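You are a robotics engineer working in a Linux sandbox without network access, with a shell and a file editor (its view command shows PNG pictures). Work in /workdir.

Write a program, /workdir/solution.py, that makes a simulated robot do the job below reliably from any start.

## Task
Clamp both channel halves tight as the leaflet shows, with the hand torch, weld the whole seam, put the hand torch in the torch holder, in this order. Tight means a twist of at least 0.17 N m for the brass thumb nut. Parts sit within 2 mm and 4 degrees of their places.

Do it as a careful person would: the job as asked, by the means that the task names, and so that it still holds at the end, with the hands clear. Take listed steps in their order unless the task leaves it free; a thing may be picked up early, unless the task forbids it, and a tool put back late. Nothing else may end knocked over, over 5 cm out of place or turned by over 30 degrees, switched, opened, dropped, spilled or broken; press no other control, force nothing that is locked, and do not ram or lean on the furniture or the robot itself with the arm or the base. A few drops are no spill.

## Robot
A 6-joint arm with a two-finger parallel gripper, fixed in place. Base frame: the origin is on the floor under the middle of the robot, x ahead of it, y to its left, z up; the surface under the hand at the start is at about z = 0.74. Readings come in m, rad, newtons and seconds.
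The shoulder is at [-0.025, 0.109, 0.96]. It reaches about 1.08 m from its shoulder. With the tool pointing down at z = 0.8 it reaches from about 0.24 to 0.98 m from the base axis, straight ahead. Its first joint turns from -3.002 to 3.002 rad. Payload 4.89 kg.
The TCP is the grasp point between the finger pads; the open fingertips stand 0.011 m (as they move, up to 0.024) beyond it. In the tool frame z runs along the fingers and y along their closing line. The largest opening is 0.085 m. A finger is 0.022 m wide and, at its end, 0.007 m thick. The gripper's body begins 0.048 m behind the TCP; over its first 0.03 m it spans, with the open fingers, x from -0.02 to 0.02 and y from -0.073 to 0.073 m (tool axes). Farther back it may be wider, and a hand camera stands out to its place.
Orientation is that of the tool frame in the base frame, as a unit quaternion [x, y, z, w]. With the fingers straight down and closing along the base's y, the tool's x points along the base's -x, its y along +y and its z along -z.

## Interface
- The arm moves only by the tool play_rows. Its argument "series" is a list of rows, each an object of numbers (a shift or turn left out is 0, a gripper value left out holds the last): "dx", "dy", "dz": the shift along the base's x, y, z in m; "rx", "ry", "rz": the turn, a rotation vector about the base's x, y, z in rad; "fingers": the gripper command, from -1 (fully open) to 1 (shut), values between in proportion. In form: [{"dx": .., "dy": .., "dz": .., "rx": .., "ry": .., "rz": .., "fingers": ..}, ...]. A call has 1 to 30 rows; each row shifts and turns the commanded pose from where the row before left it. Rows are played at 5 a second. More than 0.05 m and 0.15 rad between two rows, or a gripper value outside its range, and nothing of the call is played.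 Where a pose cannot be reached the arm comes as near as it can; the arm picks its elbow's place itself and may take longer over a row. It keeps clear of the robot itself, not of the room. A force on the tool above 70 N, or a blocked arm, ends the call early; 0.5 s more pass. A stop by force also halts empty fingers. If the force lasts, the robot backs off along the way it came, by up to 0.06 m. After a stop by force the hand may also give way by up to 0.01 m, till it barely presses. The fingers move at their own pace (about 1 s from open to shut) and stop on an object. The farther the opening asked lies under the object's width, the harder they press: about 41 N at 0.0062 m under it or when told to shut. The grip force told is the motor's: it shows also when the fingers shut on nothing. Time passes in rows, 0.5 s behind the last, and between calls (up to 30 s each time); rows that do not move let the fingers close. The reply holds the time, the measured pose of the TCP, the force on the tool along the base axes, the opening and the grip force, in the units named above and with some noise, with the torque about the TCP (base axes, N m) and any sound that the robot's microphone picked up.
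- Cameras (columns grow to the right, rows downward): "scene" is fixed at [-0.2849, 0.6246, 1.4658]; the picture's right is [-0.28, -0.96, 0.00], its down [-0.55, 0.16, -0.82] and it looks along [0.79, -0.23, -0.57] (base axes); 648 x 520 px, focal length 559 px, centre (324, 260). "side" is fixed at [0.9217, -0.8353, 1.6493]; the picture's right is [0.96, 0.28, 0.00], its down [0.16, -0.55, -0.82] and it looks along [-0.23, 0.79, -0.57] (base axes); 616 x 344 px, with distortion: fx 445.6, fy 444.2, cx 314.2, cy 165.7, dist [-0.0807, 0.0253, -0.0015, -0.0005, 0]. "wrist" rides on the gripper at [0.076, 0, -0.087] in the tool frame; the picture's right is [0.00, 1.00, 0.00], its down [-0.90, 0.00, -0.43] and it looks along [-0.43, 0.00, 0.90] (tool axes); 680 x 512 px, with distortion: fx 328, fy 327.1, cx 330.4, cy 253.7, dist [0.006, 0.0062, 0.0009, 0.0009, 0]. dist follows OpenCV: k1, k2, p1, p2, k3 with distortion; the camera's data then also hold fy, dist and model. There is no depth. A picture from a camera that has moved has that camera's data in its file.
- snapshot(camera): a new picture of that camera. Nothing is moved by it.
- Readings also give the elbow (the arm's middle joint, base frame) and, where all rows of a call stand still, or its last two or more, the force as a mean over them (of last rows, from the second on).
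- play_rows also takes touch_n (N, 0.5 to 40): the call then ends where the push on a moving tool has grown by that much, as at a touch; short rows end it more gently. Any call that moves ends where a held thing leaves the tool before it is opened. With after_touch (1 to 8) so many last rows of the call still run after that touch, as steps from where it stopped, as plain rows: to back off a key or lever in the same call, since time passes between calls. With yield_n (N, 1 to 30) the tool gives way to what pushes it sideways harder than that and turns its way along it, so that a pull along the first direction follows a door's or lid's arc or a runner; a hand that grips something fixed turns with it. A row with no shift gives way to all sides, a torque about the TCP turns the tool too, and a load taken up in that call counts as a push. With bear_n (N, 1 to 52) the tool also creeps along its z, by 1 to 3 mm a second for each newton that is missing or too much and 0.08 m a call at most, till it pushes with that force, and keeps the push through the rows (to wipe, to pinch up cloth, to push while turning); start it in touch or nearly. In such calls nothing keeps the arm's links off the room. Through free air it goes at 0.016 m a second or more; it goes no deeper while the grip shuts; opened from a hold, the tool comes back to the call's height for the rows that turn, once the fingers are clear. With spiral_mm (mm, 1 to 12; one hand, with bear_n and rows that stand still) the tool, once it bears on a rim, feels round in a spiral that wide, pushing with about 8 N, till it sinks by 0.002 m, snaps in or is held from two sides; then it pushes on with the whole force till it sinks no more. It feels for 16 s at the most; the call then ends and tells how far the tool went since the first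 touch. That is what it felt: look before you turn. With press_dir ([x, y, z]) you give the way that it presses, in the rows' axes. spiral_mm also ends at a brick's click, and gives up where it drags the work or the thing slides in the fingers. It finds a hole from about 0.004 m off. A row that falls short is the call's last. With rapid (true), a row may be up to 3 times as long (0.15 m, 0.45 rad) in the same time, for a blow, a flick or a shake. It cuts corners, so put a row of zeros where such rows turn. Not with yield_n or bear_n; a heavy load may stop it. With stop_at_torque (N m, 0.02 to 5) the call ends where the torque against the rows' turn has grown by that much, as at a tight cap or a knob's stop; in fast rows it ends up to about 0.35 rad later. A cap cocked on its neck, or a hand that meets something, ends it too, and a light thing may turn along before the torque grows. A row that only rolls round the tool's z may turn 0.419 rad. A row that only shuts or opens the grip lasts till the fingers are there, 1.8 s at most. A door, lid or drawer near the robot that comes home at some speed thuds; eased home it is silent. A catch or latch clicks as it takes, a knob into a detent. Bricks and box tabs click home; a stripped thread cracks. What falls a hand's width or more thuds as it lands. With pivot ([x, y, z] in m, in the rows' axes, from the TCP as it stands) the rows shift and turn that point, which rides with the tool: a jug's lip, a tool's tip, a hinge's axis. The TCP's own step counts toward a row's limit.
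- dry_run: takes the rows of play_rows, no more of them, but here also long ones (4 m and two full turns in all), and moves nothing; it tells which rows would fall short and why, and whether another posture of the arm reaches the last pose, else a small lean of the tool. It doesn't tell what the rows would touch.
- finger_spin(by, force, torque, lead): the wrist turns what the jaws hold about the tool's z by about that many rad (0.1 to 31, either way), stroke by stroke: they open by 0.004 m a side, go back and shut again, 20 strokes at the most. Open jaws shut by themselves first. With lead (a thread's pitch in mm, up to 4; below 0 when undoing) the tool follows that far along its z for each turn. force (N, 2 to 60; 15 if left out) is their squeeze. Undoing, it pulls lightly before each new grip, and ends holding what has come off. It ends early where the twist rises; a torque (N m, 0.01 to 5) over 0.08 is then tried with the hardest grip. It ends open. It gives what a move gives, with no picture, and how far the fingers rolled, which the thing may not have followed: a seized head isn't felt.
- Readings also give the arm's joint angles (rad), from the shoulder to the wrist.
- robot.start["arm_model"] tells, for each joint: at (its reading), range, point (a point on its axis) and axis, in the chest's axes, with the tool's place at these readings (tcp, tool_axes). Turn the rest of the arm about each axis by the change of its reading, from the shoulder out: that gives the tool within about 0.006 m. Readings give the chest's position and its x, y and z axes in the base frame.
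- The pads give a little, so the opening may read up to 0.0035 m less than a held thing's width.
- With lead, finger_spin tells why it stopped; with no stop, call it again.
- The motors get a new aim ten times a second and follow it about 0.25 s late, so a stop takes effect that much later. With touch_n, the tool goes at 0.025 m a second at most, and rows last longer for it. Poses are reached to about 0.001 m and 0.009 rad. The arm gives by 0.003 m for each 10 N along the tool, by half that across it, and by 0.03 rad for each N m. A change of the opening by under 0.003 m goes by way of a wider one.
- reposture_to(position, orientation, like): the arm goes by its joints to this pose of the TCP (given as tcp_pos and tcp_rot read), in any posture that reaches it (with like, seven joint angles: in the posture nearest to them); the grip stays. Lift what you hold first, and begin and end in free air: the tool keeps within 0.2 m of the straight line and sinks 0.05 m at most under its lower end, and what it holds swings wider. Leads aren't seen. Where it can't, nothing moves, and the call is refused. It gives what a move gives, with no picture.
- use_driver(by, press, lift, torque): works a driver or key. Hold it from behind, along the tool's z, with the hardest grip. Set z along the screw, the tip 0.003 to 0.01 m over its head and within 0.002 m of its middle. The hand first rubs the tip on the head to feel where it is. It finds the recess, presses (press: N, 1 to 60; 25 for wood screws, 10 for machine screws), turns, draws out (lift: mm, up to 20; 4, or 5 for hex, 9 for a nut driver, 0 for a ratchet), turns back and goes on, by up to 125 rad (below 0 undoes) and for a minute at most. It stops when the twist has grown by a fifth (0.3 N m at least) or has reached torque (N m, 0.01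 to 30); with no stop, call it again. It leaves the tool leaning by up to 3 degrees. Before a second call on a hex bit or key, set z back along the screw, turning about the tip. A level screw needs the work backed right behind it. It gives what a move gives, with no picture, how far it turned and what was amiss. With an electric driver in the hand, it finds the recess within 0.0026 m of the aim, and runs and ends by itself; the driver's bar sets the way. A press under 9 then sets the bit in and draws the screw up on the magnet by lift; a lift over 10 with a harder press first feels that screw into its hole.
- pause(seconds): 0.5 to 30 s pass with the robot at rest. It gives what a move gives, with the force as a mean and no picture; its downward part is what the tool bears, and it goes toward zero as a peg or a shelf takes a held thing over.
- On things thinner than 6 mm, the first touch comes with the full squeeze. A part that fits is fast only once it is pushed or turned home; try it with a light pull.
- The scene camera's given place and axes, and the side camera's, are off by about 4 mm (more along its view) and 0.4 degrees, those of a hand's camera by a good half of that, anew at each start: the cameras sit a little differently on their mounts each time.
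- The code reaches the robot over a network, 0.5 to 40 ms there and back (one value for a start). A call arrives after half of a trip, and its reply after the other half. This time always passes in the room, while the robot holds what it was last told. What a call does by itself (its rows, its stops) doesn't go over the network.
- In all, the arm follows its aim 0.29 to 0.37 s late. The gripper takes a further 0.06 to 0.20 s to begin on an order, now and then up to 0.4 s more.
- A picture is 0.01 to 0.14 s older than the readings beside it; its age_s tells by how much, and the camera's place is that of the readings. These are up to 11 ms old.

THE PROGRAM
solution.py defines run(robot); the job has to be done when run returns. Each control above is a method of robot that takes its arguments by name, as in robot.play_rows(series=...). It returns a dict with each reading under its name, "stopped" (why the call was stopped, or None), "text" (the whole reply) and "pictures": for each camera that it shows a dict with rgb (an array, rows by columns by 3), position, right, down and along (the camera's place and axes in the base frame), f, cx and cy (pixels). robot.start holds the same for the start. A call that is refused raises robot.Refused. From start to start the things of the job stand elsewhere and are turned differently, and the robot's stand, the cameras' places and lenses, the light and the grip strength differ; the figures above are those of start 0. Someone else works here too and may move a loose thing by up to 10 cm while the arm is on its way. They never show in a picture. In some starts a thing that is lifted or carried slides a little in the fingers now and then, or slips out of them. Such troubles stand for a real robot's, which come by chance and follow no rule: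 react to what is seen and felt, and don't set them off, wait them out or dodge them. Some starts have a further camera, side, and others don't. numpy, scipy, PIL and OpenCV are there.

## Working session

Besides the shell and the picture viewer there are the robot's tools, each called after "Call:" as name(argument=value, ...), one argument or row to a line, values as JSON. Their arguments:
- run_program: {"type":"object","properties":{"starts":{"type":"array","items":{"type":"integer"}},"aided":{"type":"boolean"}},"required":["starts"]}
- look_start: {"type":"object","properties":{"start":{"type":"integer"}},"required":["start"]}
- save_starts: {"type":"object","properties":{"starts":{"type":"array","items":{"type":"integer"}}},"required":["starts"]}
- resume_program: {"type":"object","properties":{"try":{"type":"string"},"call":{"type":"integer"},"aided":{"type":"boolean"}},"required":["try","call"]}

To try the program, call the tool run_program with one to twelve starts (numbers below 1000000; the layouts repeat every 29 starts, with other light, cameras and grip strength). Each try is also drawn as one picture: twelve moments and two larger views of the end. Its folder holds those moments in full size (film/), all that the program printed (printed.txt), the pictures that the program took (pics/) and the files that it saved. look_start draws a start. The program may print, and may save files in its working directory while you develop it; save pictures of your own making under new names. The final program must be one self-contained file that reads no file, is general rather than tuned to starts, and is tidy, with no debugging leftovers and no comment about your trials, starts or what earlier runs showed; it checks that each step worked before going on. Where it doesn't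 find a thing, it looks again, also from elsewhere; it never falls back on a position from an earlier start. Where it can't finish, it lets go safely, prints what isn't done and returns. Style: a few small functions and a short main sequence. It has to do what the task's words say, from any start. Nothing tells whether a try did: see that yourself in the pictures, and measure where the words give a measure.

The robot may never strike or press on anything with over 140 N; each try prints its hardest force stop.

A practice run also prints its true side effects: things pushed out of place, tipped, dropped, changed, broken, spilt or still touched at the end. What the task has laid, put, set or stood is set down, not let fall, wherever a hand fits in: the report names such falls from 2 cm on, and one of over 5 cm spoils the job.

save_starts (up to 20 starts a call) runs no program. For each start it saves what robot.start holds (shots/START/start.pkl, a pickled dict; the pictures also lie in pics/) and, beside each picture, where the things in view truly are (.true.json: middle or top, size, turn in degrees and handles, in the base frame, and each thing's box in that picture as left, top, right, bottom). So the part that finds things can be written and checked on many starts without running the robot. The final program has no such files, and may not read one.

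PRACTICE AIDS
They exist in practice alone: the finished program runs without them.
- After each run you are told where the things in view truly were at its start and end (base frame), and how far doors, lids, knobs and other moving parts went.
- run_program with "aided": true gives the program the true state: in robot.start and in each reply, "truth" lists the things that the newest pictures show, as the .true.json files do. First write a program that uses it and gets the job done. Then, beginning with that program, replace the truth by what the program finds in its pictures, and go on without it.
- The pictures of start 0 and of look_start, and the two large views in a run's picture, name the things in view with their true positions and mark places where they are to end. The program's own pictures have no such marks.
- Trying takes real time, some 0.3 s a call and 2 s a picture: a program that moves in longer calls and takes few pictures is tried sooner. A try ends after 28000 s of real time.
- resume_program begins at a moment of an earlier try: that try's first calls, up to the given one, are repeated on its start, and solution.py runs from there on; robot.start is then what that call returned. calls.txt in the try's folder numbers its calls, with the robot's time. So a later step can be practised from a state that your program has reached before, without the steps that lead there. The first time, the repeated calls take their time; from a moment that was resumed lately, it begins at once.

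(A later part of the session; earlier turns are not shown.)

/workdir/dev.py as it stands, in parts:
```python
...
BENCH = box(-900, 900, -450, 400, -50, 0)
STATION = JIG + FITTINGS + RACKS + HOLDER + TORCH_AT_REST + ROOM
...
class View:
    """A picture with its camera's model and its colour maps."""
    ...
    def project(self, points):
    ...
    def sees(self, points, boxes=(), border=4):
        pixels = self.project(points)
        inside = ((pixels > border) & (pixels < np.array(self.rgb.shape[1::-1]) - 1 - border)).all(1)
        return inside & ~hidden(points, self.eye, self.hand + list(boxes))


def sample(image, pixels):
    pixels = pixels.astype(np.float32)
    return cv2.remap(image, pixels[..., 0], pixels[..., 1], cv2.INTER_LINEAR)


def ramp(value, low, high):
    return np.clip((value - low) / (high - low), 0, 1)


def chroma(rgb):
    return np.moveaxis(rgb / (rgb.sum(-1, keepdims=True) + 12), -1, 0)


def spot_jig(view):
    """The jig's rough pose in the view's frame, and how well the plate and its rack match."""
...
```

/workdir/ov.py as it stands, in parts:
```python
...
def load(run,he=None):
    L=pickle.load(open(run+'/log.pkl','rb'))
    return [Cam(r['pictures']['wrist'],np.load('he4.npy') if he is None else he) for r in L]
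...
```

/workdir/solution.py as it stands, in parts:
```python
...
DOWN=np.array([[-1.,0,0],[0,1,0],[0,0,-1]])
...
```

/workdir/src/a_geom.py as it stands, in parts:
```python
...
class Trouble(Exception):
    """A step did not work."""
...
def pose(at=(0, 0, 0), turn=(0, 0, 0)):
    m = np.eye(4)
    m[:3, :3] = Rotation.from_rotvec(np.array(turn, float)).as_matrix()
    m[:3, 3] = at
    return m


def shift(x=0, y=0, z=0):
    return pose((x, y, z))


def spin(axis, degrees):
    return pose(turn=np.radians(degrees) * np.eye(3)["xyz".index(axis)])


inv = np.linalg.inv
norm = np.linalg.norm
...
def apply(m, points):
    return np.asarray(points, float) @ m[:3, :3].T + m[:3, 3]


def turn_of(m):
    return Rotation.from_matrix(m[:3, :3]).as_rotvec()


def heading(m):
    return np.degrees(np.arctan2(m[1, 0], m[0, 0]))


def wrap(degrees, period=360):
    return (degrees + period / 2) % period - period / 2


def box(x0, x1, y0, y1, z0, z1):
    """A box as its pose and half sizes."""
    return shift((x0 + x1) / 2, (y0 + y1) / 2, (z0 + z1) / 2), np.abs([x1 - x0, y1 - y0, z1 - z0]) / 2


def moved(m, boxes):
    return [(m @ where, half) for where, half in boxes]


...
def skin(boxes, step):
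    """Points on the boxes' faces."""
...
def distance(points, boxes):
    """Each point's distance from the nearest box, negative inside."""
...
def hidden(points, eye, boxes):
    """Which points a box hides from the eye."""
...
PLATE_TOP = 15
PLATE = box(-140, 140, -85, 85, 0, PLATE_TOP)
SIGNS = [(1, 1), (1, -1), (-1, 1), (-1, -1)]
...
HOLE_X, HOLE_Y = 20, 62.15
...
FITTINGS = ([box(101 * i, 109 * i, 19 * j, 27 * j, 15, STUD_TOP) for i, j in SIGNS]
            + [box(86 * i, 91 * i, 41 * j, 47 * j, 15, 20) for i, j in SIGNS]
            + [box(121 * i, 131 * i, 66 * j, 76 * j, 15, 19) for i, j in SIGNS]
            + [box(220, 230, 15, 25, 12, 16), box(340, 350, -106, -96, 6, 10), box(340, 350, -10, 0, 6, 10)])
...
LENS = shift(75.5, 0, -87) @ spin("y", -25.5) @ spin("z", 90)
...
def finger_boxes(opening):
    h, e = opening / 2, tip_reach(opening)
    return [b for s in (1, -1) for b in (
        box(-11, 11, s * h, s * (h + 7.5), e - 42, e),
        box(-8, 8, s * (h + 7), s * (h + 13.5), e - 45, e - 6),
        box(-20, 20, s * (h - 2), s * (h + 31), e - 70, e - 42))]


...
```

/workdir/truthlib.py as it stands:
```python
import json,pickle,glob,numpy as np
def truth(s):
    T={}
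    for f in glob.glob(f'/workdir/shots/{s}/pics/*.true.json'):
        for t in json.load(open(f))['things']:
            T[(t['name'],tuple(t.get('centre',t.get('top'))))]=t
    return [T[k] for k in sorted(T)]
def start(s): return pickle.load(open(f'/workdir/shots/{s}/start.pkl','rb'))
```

```bash
cd /workdir/src; cat > c_fit.py <<'E'


# ---------------------------------------------------------------- fitting shapes to pictures

def prism(profile, z0, z1, step=3.0, where=np.eye(4), rims_only=False):
    """Points on a prism's edges, as rows of: place, tangent, the two faces' normals, sharpness."""
    profile, up = np.c_[np.array(profile, float), np.zeros(len(profile))], np.array([0, 0, 1.0])
    ways = np.roll(profile, -1, 0) - profile
    normals = np.cross(ways, up) / norm(ways, axis=1)[:, None]
    rows = []

    def edge(start, way, first, second):
        count = max(1, round(norm(way) / step))
        sharp = np.full(3, float(first @ second < 0.7 or rims_only))
        rows.extend([start + way * (i + 0.5) / count, way / norm(way), first, second, sharp] for i in range(count))

    for start, way, normal, before in zip(profile, ways, normals, np.roll(normals, 1, 0)):
        edge(start + z1 * up, way, up, up if rims_only else normal)
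        edge(start + z0 * up, way, -up, -up if rims_only else normal)
        if not rims_only:
            edge(start + z0 * up, (z1 - z0) * up, normal, before)
    rows = np.array(rows)
    rows[:, :4] = rows[:, :4] @ where[:3, :3].T
    rows[:, 0] += where[:3, 3]
    return rows


def oblong(x, y):
    return [(-x, -y), (x, -y), (x, y), (-x, y)]


def circle(radius, x=0, y=0, count=20):
    angles = np.arange(count) * 2 * np.pi / count
    return np.c_[x + radius * np.cos(angles), y + radius * np.sin(angles)]


def drum(radius, z0, z1):
    """Boxes that together fill a cylinder."""
    return [moved(spin("z", a), [box(-0.965 * radius, 0.965 * radius, -0.26 * radius, 0.26 * radius, z0, z1)])[0]
            for a in range(0, 180, 30)]


class Shape:
    """A thing's edges, the boxes that fill it and a test for its colour."""

    def __init__(self, name, edges, solids, colour):
        self.name, self.edges, self.solids, self.colour = name, np.vstack(edges), solids, colour
        self.points = skin(solids, 6)


def visible_edges(view, shape, where, others):
    """The edge points that the view shows, their normals in the picture and which lie on the outline."""
    local = shape.edges[:, 0]
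    place = apply(where, local)
    tangent, first, second = (shape.edges[:, i] @ where[:3, :3].T for i in (1, 2, 3))
    sight = (view.eye - place) / norm(view.eye - place, axis=1)[:, None]
    fronts = ((first * sight).sum(1) > 0).astype(int) + ((second * sight).sum(1) > 0)
    own = moved(where, shape.solids)
    out = np.cross(tangent, sight)
    keep = ((fronts == 1) | ((fronts == 2) & (shape.edges[:, 4, 0] > 0))) & (norm(out, axis=1) > 0.3)
    out *= (np.where((out * (first + second)).sum(1) < 0, -1, 1) / (norm(out, axis=1) + 1e-9))[:, None]
    keep &= view.sees(place + 0.4 * (first + second), own + list(others))
    keep &= ~hidden(place + 2.5 * out, view.eye, view.hand) & ~hidden(place - 2.5 * out, view.eye, view.hand)
    local, place, tangent, out, sight, fronts = (a[keep] for a in (local, place, tangent, out, sight, fronts))
    outline = (fronts == 1) & ~hidden(place + out - 300 * sight, view.eye, own)
    pixels = view.project(place)
    along = view.project(place + 0.1 * tangent) - pixels
    normal = along[:, ::-1] * (1, -1) / (norm(along, axis=1)[:, None] + 1e-9)
    normal *= np.where(((view.project(place + 0.1 * out) - pixels) * normal).sum(1) < 0, -1, 1)[:, None]
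    return local, pixels, normal, outline


def match_edges(view, shape, where, reach, by_colour, others=()):
    """For each visible edge point: the picture's nearest fitting edge, and how clear it is."""
    local, pixels, normal, outline = visible_edges(view, shape, where, others)
    if by_colour:
        local, pixels, normal = local[outline], pixels[outline], normal[outline]
    if not len(local):
        return local, pixels, normal, np.zeros(0)
    steps = np.arange(-reach - 1, reach + 1.01, 0.25)
    profile = sample(view.rgb, pixels[:, None] + steps[None, :, None] * normal[:, None])
    if by_colour:
        share = shape.colour(profile)
        slope = np.maximum(share[:, :-8] - share[:, 8:], 0) / 0.6
        slope = cv2.blur(slope, (5, 1))
    else:
        slope = norm(profile[:, 2:-6] - profile[:, 6:-2], axis=2) / 16
    steps = steps[4:-4]
    best = (slope * np.exp(-0.5 * (steps / reach) ** 2)).argmax(1).clip(1, len(steps) - 2)
    left, peak, right = (slope[np.arange(len(best)), best + i] for i in (-1, 0, 1))
    fine = np.clip(0.5 * (right - left) / np.maximum(2 * peak - left - right, 1e-6), -2, 2)
    found = pixels + (steps[best] + 0.25 * fine)[:, None] * normal
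    return local, found, normal, np.minimum(peak, 1) * (abs(steps[best]) < reach - 0.4)


def misfit(view, where, match):
    local, found, normal, weight = match
    return weight * ((view.project(apply(where, local)) - found) * normal).sum(1)


def solve(errors, looseness, soft):
    """The numbers that make the errors small, with little regard for outliers."""
    def damped(x):
        e = errors(x)
        return np.r_[np.sign(e) * soft * np.sqrt(np.log1p((e / soft) ** 2)), x / looseness]
    return least_squares(damped, np.zeros(len(looseness)), max_nfev=12).x


def nudged(where, x):
    """The pose shifted by x[:3] and turned by x[3:] degrees about its own origin, in the frame's axes."""
    return shift(*(where[:3, 3] + x[:3])) @ pose(turn=np.radians(x[3:])) @ shift(*-where[:3, 3]) @ where


FREE = np.array([30, 30, 10, 10, 10, 30.0])
LEVEL = np.array([30, 30, 0.01, 0.001, 0.001, 30.0])
SEARCH = [(14, True), (8, True), (4, True), (2.5, True), (2, False), (1.5, False)]


def fit(shape, where, views, looseness=LEVEL, others=(), passes=SEARCH):
    """The pose at which the shape's edges lie on the pictures' edges."""
    for reach, by_colour in passes:
        matches = [match_edges(view, shape, where, reach, by_colour, others) for view in views]
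        where = nudged(where, solve(
            lambda x: np.concatenate([misfit(v, nudged(where, x), m) for v, m in zip(views, matches)]),
            looseness, reach / 4))
    return where


def agreement(shape, where, views, others=()):
    """The share of the shape's visible outline that the pictures confirm, and the number of points."""
    hits = []
    for view in views:
        local, found, normal, weight = match_edges(view, shape, where, 3, True, others)
        off = abs(misfit(view, where, (local, found, normal, 1)))
        hits.append((weight > 0.4) * (1 - ramp(off, 1, 2)))
    hits = np.concatenate(hits)
    return hits.sum() / (len(hits) + 3), len(hits)


def is_not_bench(rgb):
    red, green, blue = chroma(rgb)
    return 1 - ramp(np.minimum(green, blue) - red, 0.04, 0.2)


CROSS = [(100.5, -10.3), (100.5, 10.3), (20, 10.3), (20, 34), (-20, 34), (-20, 10.3)]
JIG_SHAPE = Shape("jig", [prism(oblong(140, 85), 0, PLATE_TOP, 5)]
                  + [prism(p, 0, PLATE_TOP, 3, rims_only=True) for p in
                     [CROSS + [(-x, -y) for x, y in CROSS]] + [circle(4, HOLE_X * i, HOLE_Y * j) for i, j in SIGNS]],
                  [PLATE], is_not_bench)


def calibrate(views, frame, mount, passes):
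    """The jig's frame and the error of the camera's mount that best explain all views of the jig."""
    looseness = np.array([30, 30, 0.3, 0.05, 0.05, 10, 3, 3, 3, 0.5, 0.5, 0.5])
    for reach, by_colour in passes:
        matches = [match_edges(v.place(frame, mount), JIG_SHAPE, np.eye(4), reach, by_colour, FITTINGS[:4])
                   for v in views]

        def errors(x):
            placed = [v.place(nudged(frame, x[:6]), mount + x[6:]) for v in views]
            return np.concatenate([misfit(v, np.eye(4), m) for v, m in zip(placed, matches)])

        x = solve(errors, looseness, reach / 4)
        frame, mount = nudged(frame, x[:6]), mount + x[6:]
    for view in views:
        view.place(frame, mount)
    return frame, mount
E
cd ..; cat src/a_geom.py src/b_view.py src/c_fit.py > dev.py; cat > t2.py <<'E'
from dev import *
import pickle,time
L=pickle.load(open('runs/004_start4/log.pkl','rb'))
def V(i):
    v=View(L[i]['pictures']['wrist']); v.told_tool=v.told@inv(LENS); return v
print(LENS.round(2))
F0=shift(715+3,-200-2,740)@spin('z',-90.5)
for sub in (range(14),[0,2,5],[0,2,5,10],[1,4,10,13],[3,6,8,11,12],[7,8,9,10],[7,8,9,10,13]):
    vs=[V(i) for i in sub]; t=time.time()
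    F,m=calibrate(vs,F0,np.zeros(6),SEARCH+[(1.5,False)]*2)
    e=np.concatenate([misfit(v,np.eye(4),match_edges(v,JIG_SHAPE,np.eye(4),1.5,False)) for v in vs])
    print(list(sub),F[:3,3].round(2),np.degrees(turn_of(F@spin('z',90))).round(3),m.round(2),round(np.median(abs(e)),3),agreement(JIG_SHAPE,np.eye(4),vs),round(time.time()-t,1))
E
python3 t2.py
```

```text
[[  0.    -0.9   -0.43  75.5 ]
 [  1.     0.     0.     0.  ]
 [  0.    -0.43   0.9  -87.  ]
 [  0.     0.     0.     1.  ]]
[0, 1, 2, 3, 4, 5, 6, 7, 8, 9, 10, 11, 12, 13] [ 714.13 -199.41  740.13] [-0.011 -0.057  0.056] [-0.01  3.22 -1.82 -0.17  0.11 -0.08] 0.244 (np.float64(0.9787962588755892), 1876) 2.6
[0, 2, 5] [ 714.07 -199.46  739.97] [-0.042 -0.06  -0.384] [ 1.05  3.25 -1.8  -0.1  -0.45  0.44] 0.27 (np.float64(0.9700524576518633), 428) 0.6
[0, 2, 5, 10] [ 714.1  -199.44  739.9 ] [-0.062  0.072  0.09 ] [ 0.71  3.47 -1.77 -0.03 -0.11 -0.24] 0.243 (np.float64(0.9687984530377332), 554) 0.9
[1, 4, 10, 13] [ 714.04 -199.47  740.19] [-0.053  0.081 -0.072] [ 0.94  3.64 -1.85 -0.03 -0.3   0.01] 0.184 (np.float64(0.9813419762484755), 579) 0.8
[3, 6, 8, 11, 12] [ 714.16 -199.24  740.7 ] [0.01  0.007 0.289] [-0.19  3.51 -2.36 -0.14  0.3  -0.46] 0.233 (np.float64(0.9610141508298632), 671) 1.1
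[7, 8, 9, 10] [ 714.23 -199.4   739.86] [ 0.001  0.006 -0.118] [ 0.4   3.19 -1.67 -0.15 -0.21  0.18] 0.253 (np.float64(0.9679852381885758), 442) 0.9
[7, 8, 9, 10, 13] [ 714.23 -199.4   739.86] [-0.062  0.025  0.169] [ 0.32  3.18 -1.58 -0.14  0.01 -0.3 ] 0.241 (np.float64(0.9803694018634758), 619) 1.0
```

```bash
cd /workdir/src; df -h /workdir | tail -1; cat > d_arm.py <<'E'


# ---------------------------------------------------------------- the arm

def hand_pose(at, yaw, lean=(0, 0, 0)):
    """The tool pointing down with its camera behind the given heading, then leaned by a rotation vector."""
    return pose(at, lean) @ spin("z", yaw) @ DOWN


def yaw_and_lean(tool):
    axis = np.cross((0, 0, -1), tool[:3, 2])
    lean = axis / (norm(axis) + 1e-12) * np.arctan2(norm(axis), -tool[2, 2])
    return heading(pose(turn=-lean) @ tool @ DOWN), lean


class Arm:
    """The robot's controls, in the jig's frame."""

    def __init__(self, robot):
        self.robot, self.reply = robot, robot.start
        self.frame, self.mount = shift(z=BENCH_HEIGHT), np.zeros(6)
        model = robot.start["arm_model"]
        joints, side = 1000 * np.array(model["point"]), np.array(model["axis"][1])
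        flat = joints - np.outer(joints @ side, side)
        self.root = 1000 * np.array(robot.start["chest position"]) + joints[0]
        self.offset = (joints[6] - joints[0]) @ side
        self.upper, self.fore, self.wrist = (norm(flat[a] - flat[b]) for a, b in ((1, 3), (3, 4), (4, 6)))
        self.flange = abs((1000 * np.array(model["tcp"]) - joints[5]) @ model["axis"][6])
        self.wrist = abs((joints[6] - joints[4]) @ model["axis"][5])
        self.load = []

    @property
    def pose(self):
        reading = pose(1000 * np.array(self.reply["tcp_pos"]), Rotation.from_quat(self.reply["tcp_rot"]).as_rotvec())
        return inv(self.frame) @ reading

    @property
    def opening(self):
        return 1000 * self.reply["gripper_width"]

    @property
    def force(self):
        return np.array(self.reply.get("mean force", self.reply["contact_force"])) @ self.frame[:3, :3]

    def bearing(self, point):
        """The direction from the robot to a point, in degrees."""
        way = point - apply(inv(self.frame), self.root)
        return np.degrees(np.arctan2(way[1], way[0]))

    def links(self, tool, spare=6):
        """Points along the wrist and forearm at this pose, or None where it is out of reach."""
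        tool = self.frame @ tool
        centre = tool[:3, 3] - self.flange * tool[:3, 2] - self.root
        if norm(centre[:2]) < 280:
            return None
        swing = np.arctan2(centre[1], centre[0]) - np.arcsin(self.offset / norm(centre[:2]))
        ahead, side = spin("z", np.degrees(swing))[:3, :2].T
        axis = np.cross(tool[:3, 2], side)
        if norm(axis) < 0.35:
            return None
        axis /= norm(axis)
        joint = centre - self.wrist * axis
        out, up = joint @ ahead, joint[2]
        span = np.hypot(out, up)
        if not 260 < span < self.upper + self.fore - spare or axis @ tool[:3, 0] > np.cos(np.radians(9)):
            return None
        rise = np.arctan2(up, out) + np.arccos((span ** 2 + self.upper ** 2 - self.fore ** 2) / (2 * span * self.upper))
        elbow = self.upper * (np.cos(rise) * ahead + (0, 0, np.sin(rise)))
        points = np.vstack([np.linspace(centre, joint, 3), np.linspace(joint - self.offset * side, elbow, 6)])
        return apply(inv(self.frame), self.root + points)

    def play(self, rows, **options):
        self.reply = self.robot.play_rows(series=rows, **options)
        return self.reply["stopped"]

    def rows(self, poses, rest=0):
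        poses = [self.frame @ p for p in poses]
        steps = [np.r_[(b[:3, 3] - a[:3, 3]) / 1000, turn_of(b @ inv(a))] for a, b in zip(poses, poses[1:])]
        return [dict(zip(("dx", "dy", "dz", "rx", "ry", "rz"), map(float, s))) for s in steps + [np.zeros(6)] * rest]

    def line(self, start, goal, step=40, turn=7.5):
        """Poses along a straight line, turning the way that the last joint allows."""
        ends = []
        for tool in (start, goal):
            yaw, lean = yaw_and_lean(tool)
            middle = self.bearing(tool[:3, 3]) - 10
            ends.append(np.r_[tool[:3, 3], middle + wrap(yaw - middle), lean])
        change = ends[1] - ends[0]
        if abs(wrap(change[3])) < 20:
            change[3] = wrap(change[3])
        count = int(max(norm(change[:3]) / step, (abs(change[3]) + np.degrees(norm(change[4:]))) / turn)) + 1
        return [hand_pose(v[:3], v[3], v[4:]) for v in ends[0] + np.outer(np.arange(1, count + 1) / count, change)]

    def follow(self, poses, rest=0, opening=None, **options):
        """Play a path from the measured pose on. Returns why it was stopped, if it was."""
        rows = self.rows([self.pose] + poses, rest)
        if opening is not None:
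            rows[0]["fingers"] = float(1 - 2 * opening / 85)
        for i in range(0, len(rows), 30):
            if self.play(rows[i:i + 30], **options):
                return self.reply["stopped"]
        return None

    def move(self, goal, step=40, **options):
        return self.follow(self.line(self.pose, goal, step), **options)

    def look(self):
        view = View(self.robot.snapshot(camera="wrist")["pictures"]["wrist"], self.frame @ self.pose, self.opening)
        return view.place(self.frame, self.mount)


def hand_points(opening, step=8):
    return np.vstack([skin(finger_boxes(opening)[i::3], s) for i, s in enumerate((step / 2, step, 1.5 * step))]
                     + [skin(PALM + CAMERA_BODY, 2 * step)])


def near(boxes, point, radius):
    return [b for b in boxes if distance(point[None], [b])[0] < radius]


def room_at(arm, tool, points, boxes):
    """The least gap between the boxes and the arm with these points in its hand; -1000 out of reach."""
    links = arm.links(tool)
    if links is None:
        return -1000
    placed = apply(tool, points)
    low, high = placed.min(0), placed.max(0)
    close = near(boxes, (low + high) / 2, norm(high - low) / 2 + 30)
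    return min(distance(placed, close).min(), distance(links, ROOM + TORCH_AT_REST[:2] + [BENCH]).min() - 70)


def travel(arm, goal, boxes, opening=None, rest=0):
    """Go to a pose through free air, no higher than need be."""
    start = arm.pose
    points = np.vstack([hand_points(max(arm.opening, opening or 0), 16)] + [skin([b], 12) for b in arm.load])
    boxes = boxes + [BENCH]
    need = min(15, *(room_at(arm, p, points, boxes) - 2 for p in (start, goal)))
    hub = apply(inv(arm.frame), arm.root) * (0.25, 0.25, 0)
    for height, detour in itertools.product((0, 100, 140, 190, 240, 290, 330), (False, True)):
        ways = [start] + [shift(z=max(0, height - p[2, 3])) @ p for p in (start, goal)] + [goal]
        if detour:
            middle = arm.line(ways[1], ways[2])
            middle = middle[len(middle) // 2]
            ways.insert(2, shift(*(0.6 * (hub - middle[:3, 3]) * (1, 1, 0))) @ middle)
        legs = [(a, b) for a, b in zip(ways, ways[1:]) if a is not b and not np.allclose(a, b, atol=1e-4)]
        if all(arm.links(p, 0) is not None and not -1000 < room_at(arm, p, points, boxes) < need
               for a, b in legs for p in arm.line(a, b, 20)[:-1]):
            path = [p for a, b in legs for p in arm.line(a, b)] or [goal]
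            if arm.follow(path, rest, opening):
                raise Trouble(f"stopped on the way: {arm.reply['stopped']}")
            return
    raise Trouble("no free way")


def viewpoint(arm, points, boxes, slant, span, yaws=range(0, 360, 30)):
    """The handiest free pose from which the camera sees the points from this far and this obliquely."""
    target, now = points.mean(0), arm.pose
    hand, fingers = hand_points(85, 16), finger_boxes(85) + PALM[:2]
    outward = spin("z", arm.bearing(target))[:3, 1]
    options = []
    for yaw, tilt, extra, aslant in itertools.product(yaws, (0, 12, 24), (0, 50, 110), (0, 12, -12)):
        ray = spin("z", yaw) @ spin("y", 90 - slant - aslant)
        eye = target - (span + extra) * ray[:3, 0]
        tool = hand_pose(eye, yaw, -np.radians(tilt) * outward) @ shift(*-LENS[:3, 3])
        local = apply(inv(tool @ LENS), points)
        seen = ((abs(local[:, :2] / local[:, 2:]) < (0.93, 0.7)).all(1)
                & ~hidden(points, eye, moved(tool, fingers) + near(boxes, (target + eye) / 2, span)))
        turning = abs(wrap(yaw - arm.bearing(target)) - wrap(yaw_and_lean(now)[0] - arm.bearing(now[:3, 3])))
        options.append((400 * (1 - seen.mean()) + tilt + 0.5 * extra + abs(aslant) + 0.15 * turning, len(options), tool))
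    for _, _, tool in sorted(options):
        if arm.links(tool, 15) is not None and room_at(arm, tool, hand, boxes + [BENCH]) > 18:
            return tool
    raise Trouble("no place to look from")


def look_from(arm, tool, boxes):
    travel(arm, tool, boxes, opening=85, rest=3)
    return arm.look()


def camera_at(arm, x, y, z, yaw=90, tilt=0):
    """The pose that puts the camera here, drawn toward the robot as far as the reach demands."""
    lean = spin("z", yaw)[:3, 1] * -np.radians(tilt)
    back = -spin("z", arm.bearing(np.array([x, y, z])))[:3, 0]
    for pull in sorted(range(-150, 400, 10), key=abs):
        tool = hand_pose((x, y, z) + pull * back, yaw, lean) @ shift(*-LENS[:3, 3])
        if arm.links(tool, 15) is not None:
            return tool
    raise Trouble("no place to look from")


CLUTTER = [box(-600, 600, -400, 365, 0, 50)]


def find_jig(arm):
    """Move the working frame onto the jig and calibrate the hand's camera on it. Returns the views."""
    score, where = spot_jig(View(arm.robot.snapshot(camera="scene")["pictures"]["scene"]).place(arm.frame, np.zeros(6)))
    arm.frame = arm.frame @ where
    boxes = STATION + CLUTTER
    views = [look_from(arm, camera_at(arm, 60, -100, 370), boxes)]
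    score, where = spot_jig(views[0])
    print("jig", score, where[:2, 3], heading(where))
    arm.frame, arm.mount = calibrate(views, arm.frame @ where, arm.mount, SEARCH[:4])
    for x, y, z, yaw, tilt in ((90, -60, 230, 90, 0), (90, 0, 230, 180, 0), (0, -160, 230, 90, 25),
                               (-90, -60, 230, 90, 0), (-90, 0, 230, 0, 0)):
        views.append(look_from(arm, camera_at(arm, x, y, z, yaw, tilt), boxes))
    arm.frame, arm.mount = calibrate(views, arm.frame, np.zeros(6), SEARCH + SEARCH[-1:])
    return views
E
cat > x_collect.py <<'E'

import pickle
LOG=[]
_look=Arm.look
TAG=['']
def look(self):
    rep=self.robot.snapshot(camera="wrist"); pic=rep["pictures"]["wrist"]
    d={k:v for k,v in pic.items() if k!='rgb'}; d['png']=cv2.imencode('.png',pic['rgb'])[1]
    LOG.append(dict(pic=d,tool=self.frame@self.pose,opening=self.opening,truth=rep.get('truth'),tag=TAG[0]))
    if rep.get('truth'): self.truth=rep['truth']
    return View(pic,self.frame@self.pose,self.opening).place(self.frame,self.mount)
Arm.look=look
def run(robot):
    np.set_printoptions(precision=2,suppress=True,linewidth=200)
    arm=Arm(robot)
    print(arm.root,arm.offset,arm.upper,arm.fore,arm.wrist,arm.flange)
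    TAG[0]='calib'
    try:
        find_jig(arm)
        print(arm.frame[:3,3],heading(arm.frame),arm.mount)
        boxes=STATION+CLUTTER
        TAG[0]='survey'
        for x,y in ((-300,-70),(-300,-300),(0,-300),(0,30),(220,-20),(250,-260),(450,-200),(450,-40)):
            t=camera_at(arm,x,y,350)
            look_from(arm,t,boxes); print(x,y,(t@LENS)[:3,3],arm.pose[:3,3]-t[:3,3])
        things=list(robot.start['truth'])
        for L in LOG:
            for t in L['truth']:
                if 'centre' in t and not any(t['name']==u['name'] and norm(np.subtract(t['centre'],u['centre']))<.01 for u in things): things.append(t)
        things=[t for t in things if t['name'].split()[-1] in('nut','stop','half','bar')]
        things.sort(key=lambda t:-apply(inv(arm.frame),1e3*np.array(t['centre']))[0])
        for t in things:
            m=inv(arm.frame)@pose(1e3*np.array(t['centre']))@spin('z',t['yaw']); s=500*np.array(t['size'])
            pts=apply(m,skin([box(-s[0],s[0],-s[1],s[1],s[2]-4,s[2])],10))
            kind=t['name'].split()[-1]; TAG[0]=(kind,m[:3,3].copy())
            for slant,span in {'nut':[(10,150),(42,180)],'stop':[(20,170)]}.get(kind,[(20,230)]):
                try:
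                    v=viewpoint(arm,pts,STATION+[BENCH],slant,span); look_from(arm,v,STATION+[box(-600,600,-400,365,0,35)])
                except Trouble as e: print('TROUBLE',e,TAG[0])
        g=arm.pose@shift(5,5,-10)
        for i in range(4):
            arm.move(g); e=inv(g)@arm.pose; print('corr',e[:3,3],np.degrees(turn_of(e)))
        for i in range(3):
            arm.play([{'dx':0.0}]); e=inv(g)@arm.pose; print('rest',e[:3,3],np.degrees(turn_of(e)))
    finally:
        pickle.dump(dict(log=LOG,frame=arm.frame,mount=arm.mount),open('log.pkl','wb'))
E
cd ..; cat src/[a-d]_*.py src/x_collect.py > solution.py; python3 -c "
from solution import *
from truthlib import *
class R: start=start(4)
a=Arm(R); print(a.root,a.offset,a.upper,a.fore,a.wrist,a.flange); print(apply(a.frame,a.links(a.pose)).round(), R.start['elbow'])
import time; t=time.time(); a.frame=shift(715,-200,740)@spin('z',-90); p=hand_points(85,16); print(len(p),len(hand_points(30)),room_at(a,a.pose,p,STATION),time.time()-t)
t=time.time(); print(viewpoint(a,np.array([[299,0,20.],[299,5,20]]),STATION,10,150).round(2),time.time()-t)
"
```

```text
/dev/vda        252G  1.5G   80G   2% /
[6.000e+01 2.000e-01 9.601e+02] 133.94201999999996 424.9843401541817 392.0326643066395 100.03083000000004 242.06234000000003
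[[ 337. -341. 1250.]
 [ 319. -295. 1250.]
 [ 300. -248. 1250.]
 [ 176. -297. 1250.]
 [ 149. -228. 1276.]
 [ 122. -159. 1303.]
 [  95.  -90. 1329.]
 [  69.  -22. 1356.]
 [  42.   47. 1382.]] [0.0479, 0.0492, 1.382]
428 1280 417.8041797968674 0.0033600330352783203
[[  1.    -0.    -0.   258.23]
 [ -0.    -1.     0.     2.5 ]
 [ -0.     0.    -1.   129.96]
 [  0.     0.     0.     1.  ]] 0.3475494384765625
```

Call:
run_program(
  starts=[13,2],
  aided=true,
)

```text
start 13: the program ran to its end; ended at 109 s after 66 calls; force stops 0; side effects: none; picture: runs/005_start13/film.png
truly, at the start (base frame, m): copper backing bar middle [0.8, -0.15, 0.757], turned -90.0 degrees; side stop middle [0.571, -0.309, 0.751], turned -20.0 degrees; steel channel half middle [0.464, -0.072, 0.756], turned 138.0 degrees; blue hold-down bar middle [0.729, 0.13, 0.758], turned -90.0 degrees; side stop middle [0.797, -0.5, 0.751], turned 104.0 degrees; steel channel half middle [0.649, 0.171, 0.756], turned -109.0 degrees; blue hold-down bar middle [0.782, 0.131, 0.758], turned -87.0 degrees; brass thumb nut middle [0.542, -0.489, 0.749], turned -51.0 degrees; brass thumb nut middle [0.482, -0.326, 0.749], turned -74.0 degrees; brass thumb nut middle [0.663, -0.449, 0.752], turned 14.0 degrees; brass thumb nut middle [0.497, -0.25, 0.749], turned 134.0 degrees; hand torch middle [0.666, -0.495, 0.829], turned -90.0 degrees; seam jig middle [0.665, -0.15, 0.759], turned -90.0 degrees; torch holder top [0.645, -0.495, 0.747], turned -90.0 degrees
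truly, at the end (base frame, m): copper backing bar middle [0.8, -0.15, 0.757], turned -90.0 degrees; side stop middle [0.571, -0.309, 0.751], turned -20.0 degrees; steel channel half middle [0.464, -0.072, 0.756], turned 138.0 degrees; blue hold-down bar middle [0.729, 0.13, 0.758], turned -90.0 degrees; side stop middle [0.797, -0.5, 0.751], turned 104.0 degrees; steel channel half middle [0.649, 0.171, 0.756], turned -109.0 degrees; blue hold-down bar middle [0.782, 0.131, 0.758], turned -87.0 degrees; brass thumb nut middle [0.542, -0.489, 0.749], turned -51.0 degrees; brass thumb nut middle [0.482, -0.326, 0.749], turned -74.0 degrees; brass thumb nut middle [0.497, -0.25, 0.749], turned 134.0 degrees; hand torch middle [0.666, -0.495, 0.829], turned -90.0 degrees; seam jig middle [0.665, -0.15, 0.759], turned -90.0 degrees; torch holder top [0.645, -0.495, 0.747], turned -90.0 degrees; jig leaflet middle [0.92, 0.201, 0.873], turned -90.0 degrees
[ 59.9   0.  959.8] 133.99251000000004 425.0118477828496 391.9898708427898 100.03345 242.00721
jig 0.90900767 [-10.  -5.] -3.0000000000000315
[ 663.81 -149.78  740.21] -89.91178145804878 [ 1.92 -0.62 -1.64 -0.41 -0.03  0.1 ]
-300 -70 [-300.  -70.  350.] [-0.42 -0.64 -0.03]
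-300 -300 [-300. -300.  350.] [-0.77  0.56 -0.05]
0 -300 [   0. -300.  350.] [ 1.03 -0.3   0.06]
0 30 [  0.  30. 350.] [-0.76  0.4  -0.9 ]
220 -20 [220. -20. 350.] [ 0.56 -0.24  0.41]
250 -260 [ 250. -260.  350.] [ 0.79  0.01 -0.52]
450 -200 [ 450. -200.  350.] [-0.42 -0.4  -1.09]
450 -40 [435.41 -53.68 350.  ] [0.1  1.31 1.2 ]
corr [-0.61 -0.13  0.68] [0. 0. 0.]
corr [-0.91 -0.13 -0.42] [0. 0. 0.]
corr [ 0.49  0.47 -0.52] [0. 0. 0.]
corr [ 0.29 -0.53  0.38] [0. 0. 0.]
rest [ 0.29 -0.53  0.38] [0. 0. 0.]
rest [ 0.29 -0.53  0.38] [0. 0. 0.]
rest [ 0.29 -0.53  0.38] [0. 0. 0.]

start 2: the program ran to its end; ended at 101 s after 65 calls; force stops 1, the hardest at 80 N; side effects: none; picture: runs/005_start2/film.png
truly, at the start (base frame, m): copper backing bar middle [0.8, -0.15, 0.757], turned -90.0 degrees; side stop middle [0.489, -0.367, 0.751], turned -137.0 degrees; steel channel half middle [0.474, 0.178, 0.756], turned 97.0 degrees; blue hold-down bar middle [0.508, -0.155, 0.746], turned 88.0 degrees; side stop middle [0.65, -0.441, 0.751], turned 8.0 degrees; steel channel half middle [0.648, 0.088, 0.756], turned -87.0 degrees; blue hold-down bar middle [0.781, 0.13, 0.758], turned -90.0 degrees; brass thumb nut middle [0.578, -0.55, 0.749], turned -85.0 degrees; brass thumb nut middle [0.652, -0.317, 0.751], turned -7.0 degrees; brass thumb nut middle [0.664, -0.088, 0.756], turned 111.0 degrees; brass thumb nut middle [0.719, -0.313, 0.751], turned 2.0 degrees; hand torch middle [0.666, -0.495, 0.829], turned -90.0 degrees; seam jig middle [0.665, -0.15, 0.759], turned -90.0 degrees; torch holder top [0.645, -0.495, 0.747], turned -90.0 degrees
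truly, at the end (base frame, m): copper backing bar middle [0.8, -0.15, 0.757], turned -90.0 degrees; side stop middle [0.489, -0.367, 0.751], turned -137.0 degrees; steel channel half middle [0.474, 0.178, 0.756], turned 97.0 degrees; blue hold-down bar middle [0.508, -0.155, 0.746], turned 88.0 degrees; side stop middle [0.65, -0.441, 0.751], turned 8.0 degrees; steel channel half middle [0.648, 0.088, 0.756], turned -87.0 degrees; blue hold-down bar middle [0.781, 0.13, 0.758], turned -90.0 degrees; brass thumb nut middle [0.578, -0.55, 0.749], turned -85.0 degrees; brass thumb nut middle [0.652, -0.317, 0.751], turned -7.0 degrees; brass thumb nut middle [0.664, -0.088, 0.756], turned 111.0 degrees; brass thumb nut middle [0.719, -0.313, 0.751], turned 2.0 degrees; hand torch middle [0.667, -0.494, 0.829], turned -90.0 degrees; seam jig middle [0.665, -0.15, 0.759], turned -90.0 degrees
[ 60.   0. 960.] 133.92561 424.9833789241632 392.03697528654175 99.9588 242.05545000000004
jig 0.8800552 [-15.  -5.] -3.0000000000000315
[ 666.08 -150.44  740.34] -90.02832257665024 [ 0.54  0.69 -3.06 -0.13  0.3   0.47]
-300 -70 [-300.  -70.  350.] [ 2.66  1.88 -0.48]
-300 -300 [-300. -300.  350.] [-0.22 -2.02 -2.93]
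0 -300 [   0. -300.  350.] [-0.52  2.03  1.5 ]
0 30 [  0.  30. 350.] [-1.39 -2.36  2.36]
220 -20 [220. -20. 350.] [ 1.74 -0.16 -1.1 ]
250 -260 [ 250. -260.  350.] [-0.84  1.05 -0.2 ]
450 -200 [ 450. -200.  350.] [ 1.53  0.35 -0.99]
450 -40 [435.44 -53.72 350.  ] [ 0.41 -0.54  0.71]
TROUBLE stopped on the way: stopped in row 9: the force on the tool passed its limit at 80 N (the readings are from after the stop); the commanded pose is now the measured one ('stop', array([290.56, -15.92,  11.02]))
corr [ 0.14 -0.21 -0.24] [ 0.1  -0.06  0.  ]
corr [ 0.05 -0.26 -0.64] [ 0.06  0.1  -0.  ]
corr [ 0.05 -0.26 -0.64] [ 0.06  0.1  -0.  ]
corr [ 0.1  -0.34  0.26] [-0.51  0.03  0.  ]
rest [ 0.1  -0.34  0.16] [-0.51  0.03  0.  ]
rest [ 0.1  -0.34  0.16] [-0.51  0.03  0.  ]
rest [ 0.1  -0.34  0.16] [-0.51  0.03  0.  ]
```

```bash
cd /workdir; cat src/[a-d]_*.py > dev.py; cat > dl.py <<'E'
import pickle,glob,cv2,numpy as np
def load(D,run):
    d=pickle.load(open(run+'/log.pkl','rb')); vs=[]
    for L in d['log']:
        p=dict(L['pic']); p['rgb']=cv2.imdecode(p['png'],1)
        v=D.View(p,L['tool'],L['opening']).place(d['frame'],d['mount']); v.tag=L['tag']; v.truth=L['truth']; vs.append(v)
    return d,vs
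def bgr(v): return v.rgb[:,:,::-1].astype(np.uint8).copy()
E
python3 - <<'E'
import dev as D; from dev import *; from dl import *; from truthlib import *
np.set_printoptions(precision=2,suppress=True,linewidth=200)
d,vs=load(D,'runs/005_start2')
for v in vs[13:20]: print(v.tag,v.tool[:3,3],yaw_and_lean(v.tool))
class R: start=start(2)
a=Arm(R); a.frame=d['frame']
def setp(t):
    t=a.frame@t; a.reply=dict(a.reply,tcp_pos=t[:3,3]/1e3,tcp_rot=Rotation.from_matrix(t[:3,:3]).as_quat())
setp(vs[15].tool)
m=shift(290.6,-16,11)@spin('z',98); pts=apply(m,skin([box(-30,30,-7,7,7,11)],10))
g=viewpoint(a,pts,STATION+[BENCH],20,170); print(g[:3,3],yaw_and_lean(g))
def follow(path,*x):
    for p in path: print(p[:3,3],yaw_and_lean(p),room_at(a,p,hand_points(85),STATION))
a.follow=follow
travel(a,g,STATION+[box(-600,600,-400,365,0,35)])
E
sed -n 34,42p runs/005_start2/calls.txt
```

```text
survey [435.86  21.25 263.71] (np.float64(89.91390535756003), array([-0., -0., -0.]))
('nut', array([399.59, -87.87,   9.28])) [433.75 -68.82 126.88] (np.float64(30.18328093480171), array([0., 0., 0.]))
('nut', array([399.59, -87.87,   9.28])) [ 460.88 -122.18   35.51] (np.float64(149.87348663488484), array([0., 0., 0.]))
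('stop', array([ 216.64, -176.95,   11.25])) [ 202.65 -177.3    92.13] (np.float64(-179.647363011364), array([ 0., -0.,  0.]))
('nut', array([166.55, -13.98,  10.87])) [118.18 -13.77  79.62] (np.float64(-179.647363011364), array([ 0., -0.,  0.]))
('nut', array([166.55, -13.98,  10.87])) [203.31 -35.56  63.56] (np.float64(149.77441323146664), array([ 0., -0.,  0.]))
('nut', array([162.52,  53.02,  10.74])) [120.93  77.63  80.14] (np.float64(149.77389765535938), array([0., 0., 0.]))
[245.7  -41.92 101.35] (np.float64(-149.99999999999997), array([-0.,  0.,  0.]))
[ 460.88 -122.18   67.76] (np.float64(149.87348663488484), array([0., 0., 0.])) 31.744094138284467
[ 460.88 -122.18  100.  ] (np.float64(149.87348663488484), array([0., 0., 0.])) 32.51894941221026
[ 436.97 -113.27  100.15] (np.float64(156.55421034211986), array([0., 0., 0.])) 11.927239969067564
[ 413.06 -104.35  100.3 ] (np.float64(163.23493404935488), array([0., 0., 0.])) 7.360472748771059
[389.16 -95.43 100.45] (np.float64(169.9156577565899), array([0., 0., 0.])) 5.490550505687452
[365.25 -86.51 100.6 ] (np.float64(176.5963814638249), array([0., 0., 0.])) -11.00353754666179
[341.34 -77.59 100.75] (np.float64(-176.7228948289401), array([0., 0., 0.])) -12.87656170846094
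[317.43 -68.68 100.9 ] (np.float64(-170.04217112170505), array([0., 0., 0.])) -4.109349891768176
[293.52 -59.76 101.05] (np.float64(-163.36144741447), array([0., 0., 0.])) 3.8148617797119186
[269.61 -50.84 101.2 ] (np.float64(-156.68072370723502), array([0., 0., 0.])) 11.155788304851995
[245.7  -41.92 101.35] (np.float64(-149.99999999999997), array([-0.,  0.,  0.])) 21.34557168606699
34 59.9 s play_rows
35 63.8 s play_rows
36 63.8 s snapshot
37 66.4 s play_rows
38 66.4 s snapshot
39 69.1 s play_rows
40 69.1 s snapshot
41 71.6 s play_rows
42 71.6 s snapshot
```

```bash
cd /workdir; python3 - <<'E'
s=open('src/d_arm.py').read()
a=s.index('def room_at'); b=s.index('def viewpoint')
s=s[:a]+'''def room_at(arm, tool, points, boxes, spare=6):
    """The least gap between the boxes and the arm with these points in its hand; -1000 out of reach."""
    links = arm.links(tool, spare)
    if links is None:
        return -1000
    placed = apply(tool, points)
    low, high = placed.min(0), placed.max(0)
    close = near(boxes, (low + high) / 2, norm(high - low) / 2 + 30)
    return min(distance(placed, close).min(), distance(links, ROOM + TORCH_AT_REST[:2] + [BENCH]).min() - 70)


def travel(arm, goal, boxes, opening=None, rest=0):
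    """Go to a pose through free air: up, across and down, no higher than need be."""
    start = arm.pose
    points = np.vstack([hand_points(max(arm.opening, opening or 0), 16)] + [skin([b], 12) for b in arm.load])
    hub = apply(inv(arm.frame), arm.root) * 0.25

    def room(tool):
        return room_at(arm, tool, points, boxes + [BENCH], 0)

    for detour, height in itertools.product((0, 0.3, 0.6), (0, 70, 100, 140, 190, 240, 290, 330)):
        ways = [shift(z=max(0, height - p[2, 3])) @ p for p in (start, goal)]
        if detour:
            ways[1:1] = [shift(*(detour * (hub - p[:3, 3]) * (1, 1, 0))) @ p for p in ways]
        needs = [min(12, room(start) - 1)] + [12] * (len(ways) - 1) + [min(12, room(goal) - 1)]
        legs = [leg for leg in zip([start] + ways, ways + [goal], needs) if not np.allclose(leg[0], leg[1])]
        if all(room(p) > max(need, -100) for a, b, need in legs for p in arm.line(a, b, 20)):
            if arm.follow([p for a, b, _ in legs for p in arm.line(a, b)] or [goal], rest, opening):
                raise Trouble(f"stopped on the way: {arm.reply['stopped']}")
            return
    raise Trouble("no free way")


'''+s[b:]
s=s.replace('''        self.upper, self.fore, self.wrist = (norm(flat[a] - flat[b]) for a, b in ((1, 3), (3, 4), (4, 6)))
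''','''        self.upper, self.fore = norm(flat[3] - flat[1]), norm(flat[4] - flat[3])
''')
open('src/d_arm.py','w').write(s)
s=open('src/x_collect.py').read()
s=s.replace("v=viewpoint(arm,pts,STATION+[BENCH],slant,span); look_from(arm,v,STATION+[box(-600,600,-400,365,0,35)])","v=viewpoint(arm,pts,STATION,slant,span); v=shift(z=max(0,65-v[2,3]))@v; look_from(arm,v,STATION+[box(-600,600,-400,365,0,35)])")
s=s.replace("print(x,y,(t@LENS)[:3,3],arm.pose[:3,3]-t[:3,3])","")
a=s.index("        g=arm.pose@shift"); b=s.index("    finally")
s=s[:a]+'''        g=arm.pose@shift(5,5,-10)
        for i in range(6):
            arm.move(g); e=inv(g)@arm.pose; print('corr',e[:3,3],np.degrees(turn_of(e)),arm.reply['joint angles'])
'''+s[b:]
open('src/x_collect.py','w').write(s)
E
cat src/[a-d]_*.py src/x_collect.py > solution.py; python3 -c "import solution"; cat > summ.py <<'E'
import sys,re
E
```

```text
(no output)
```

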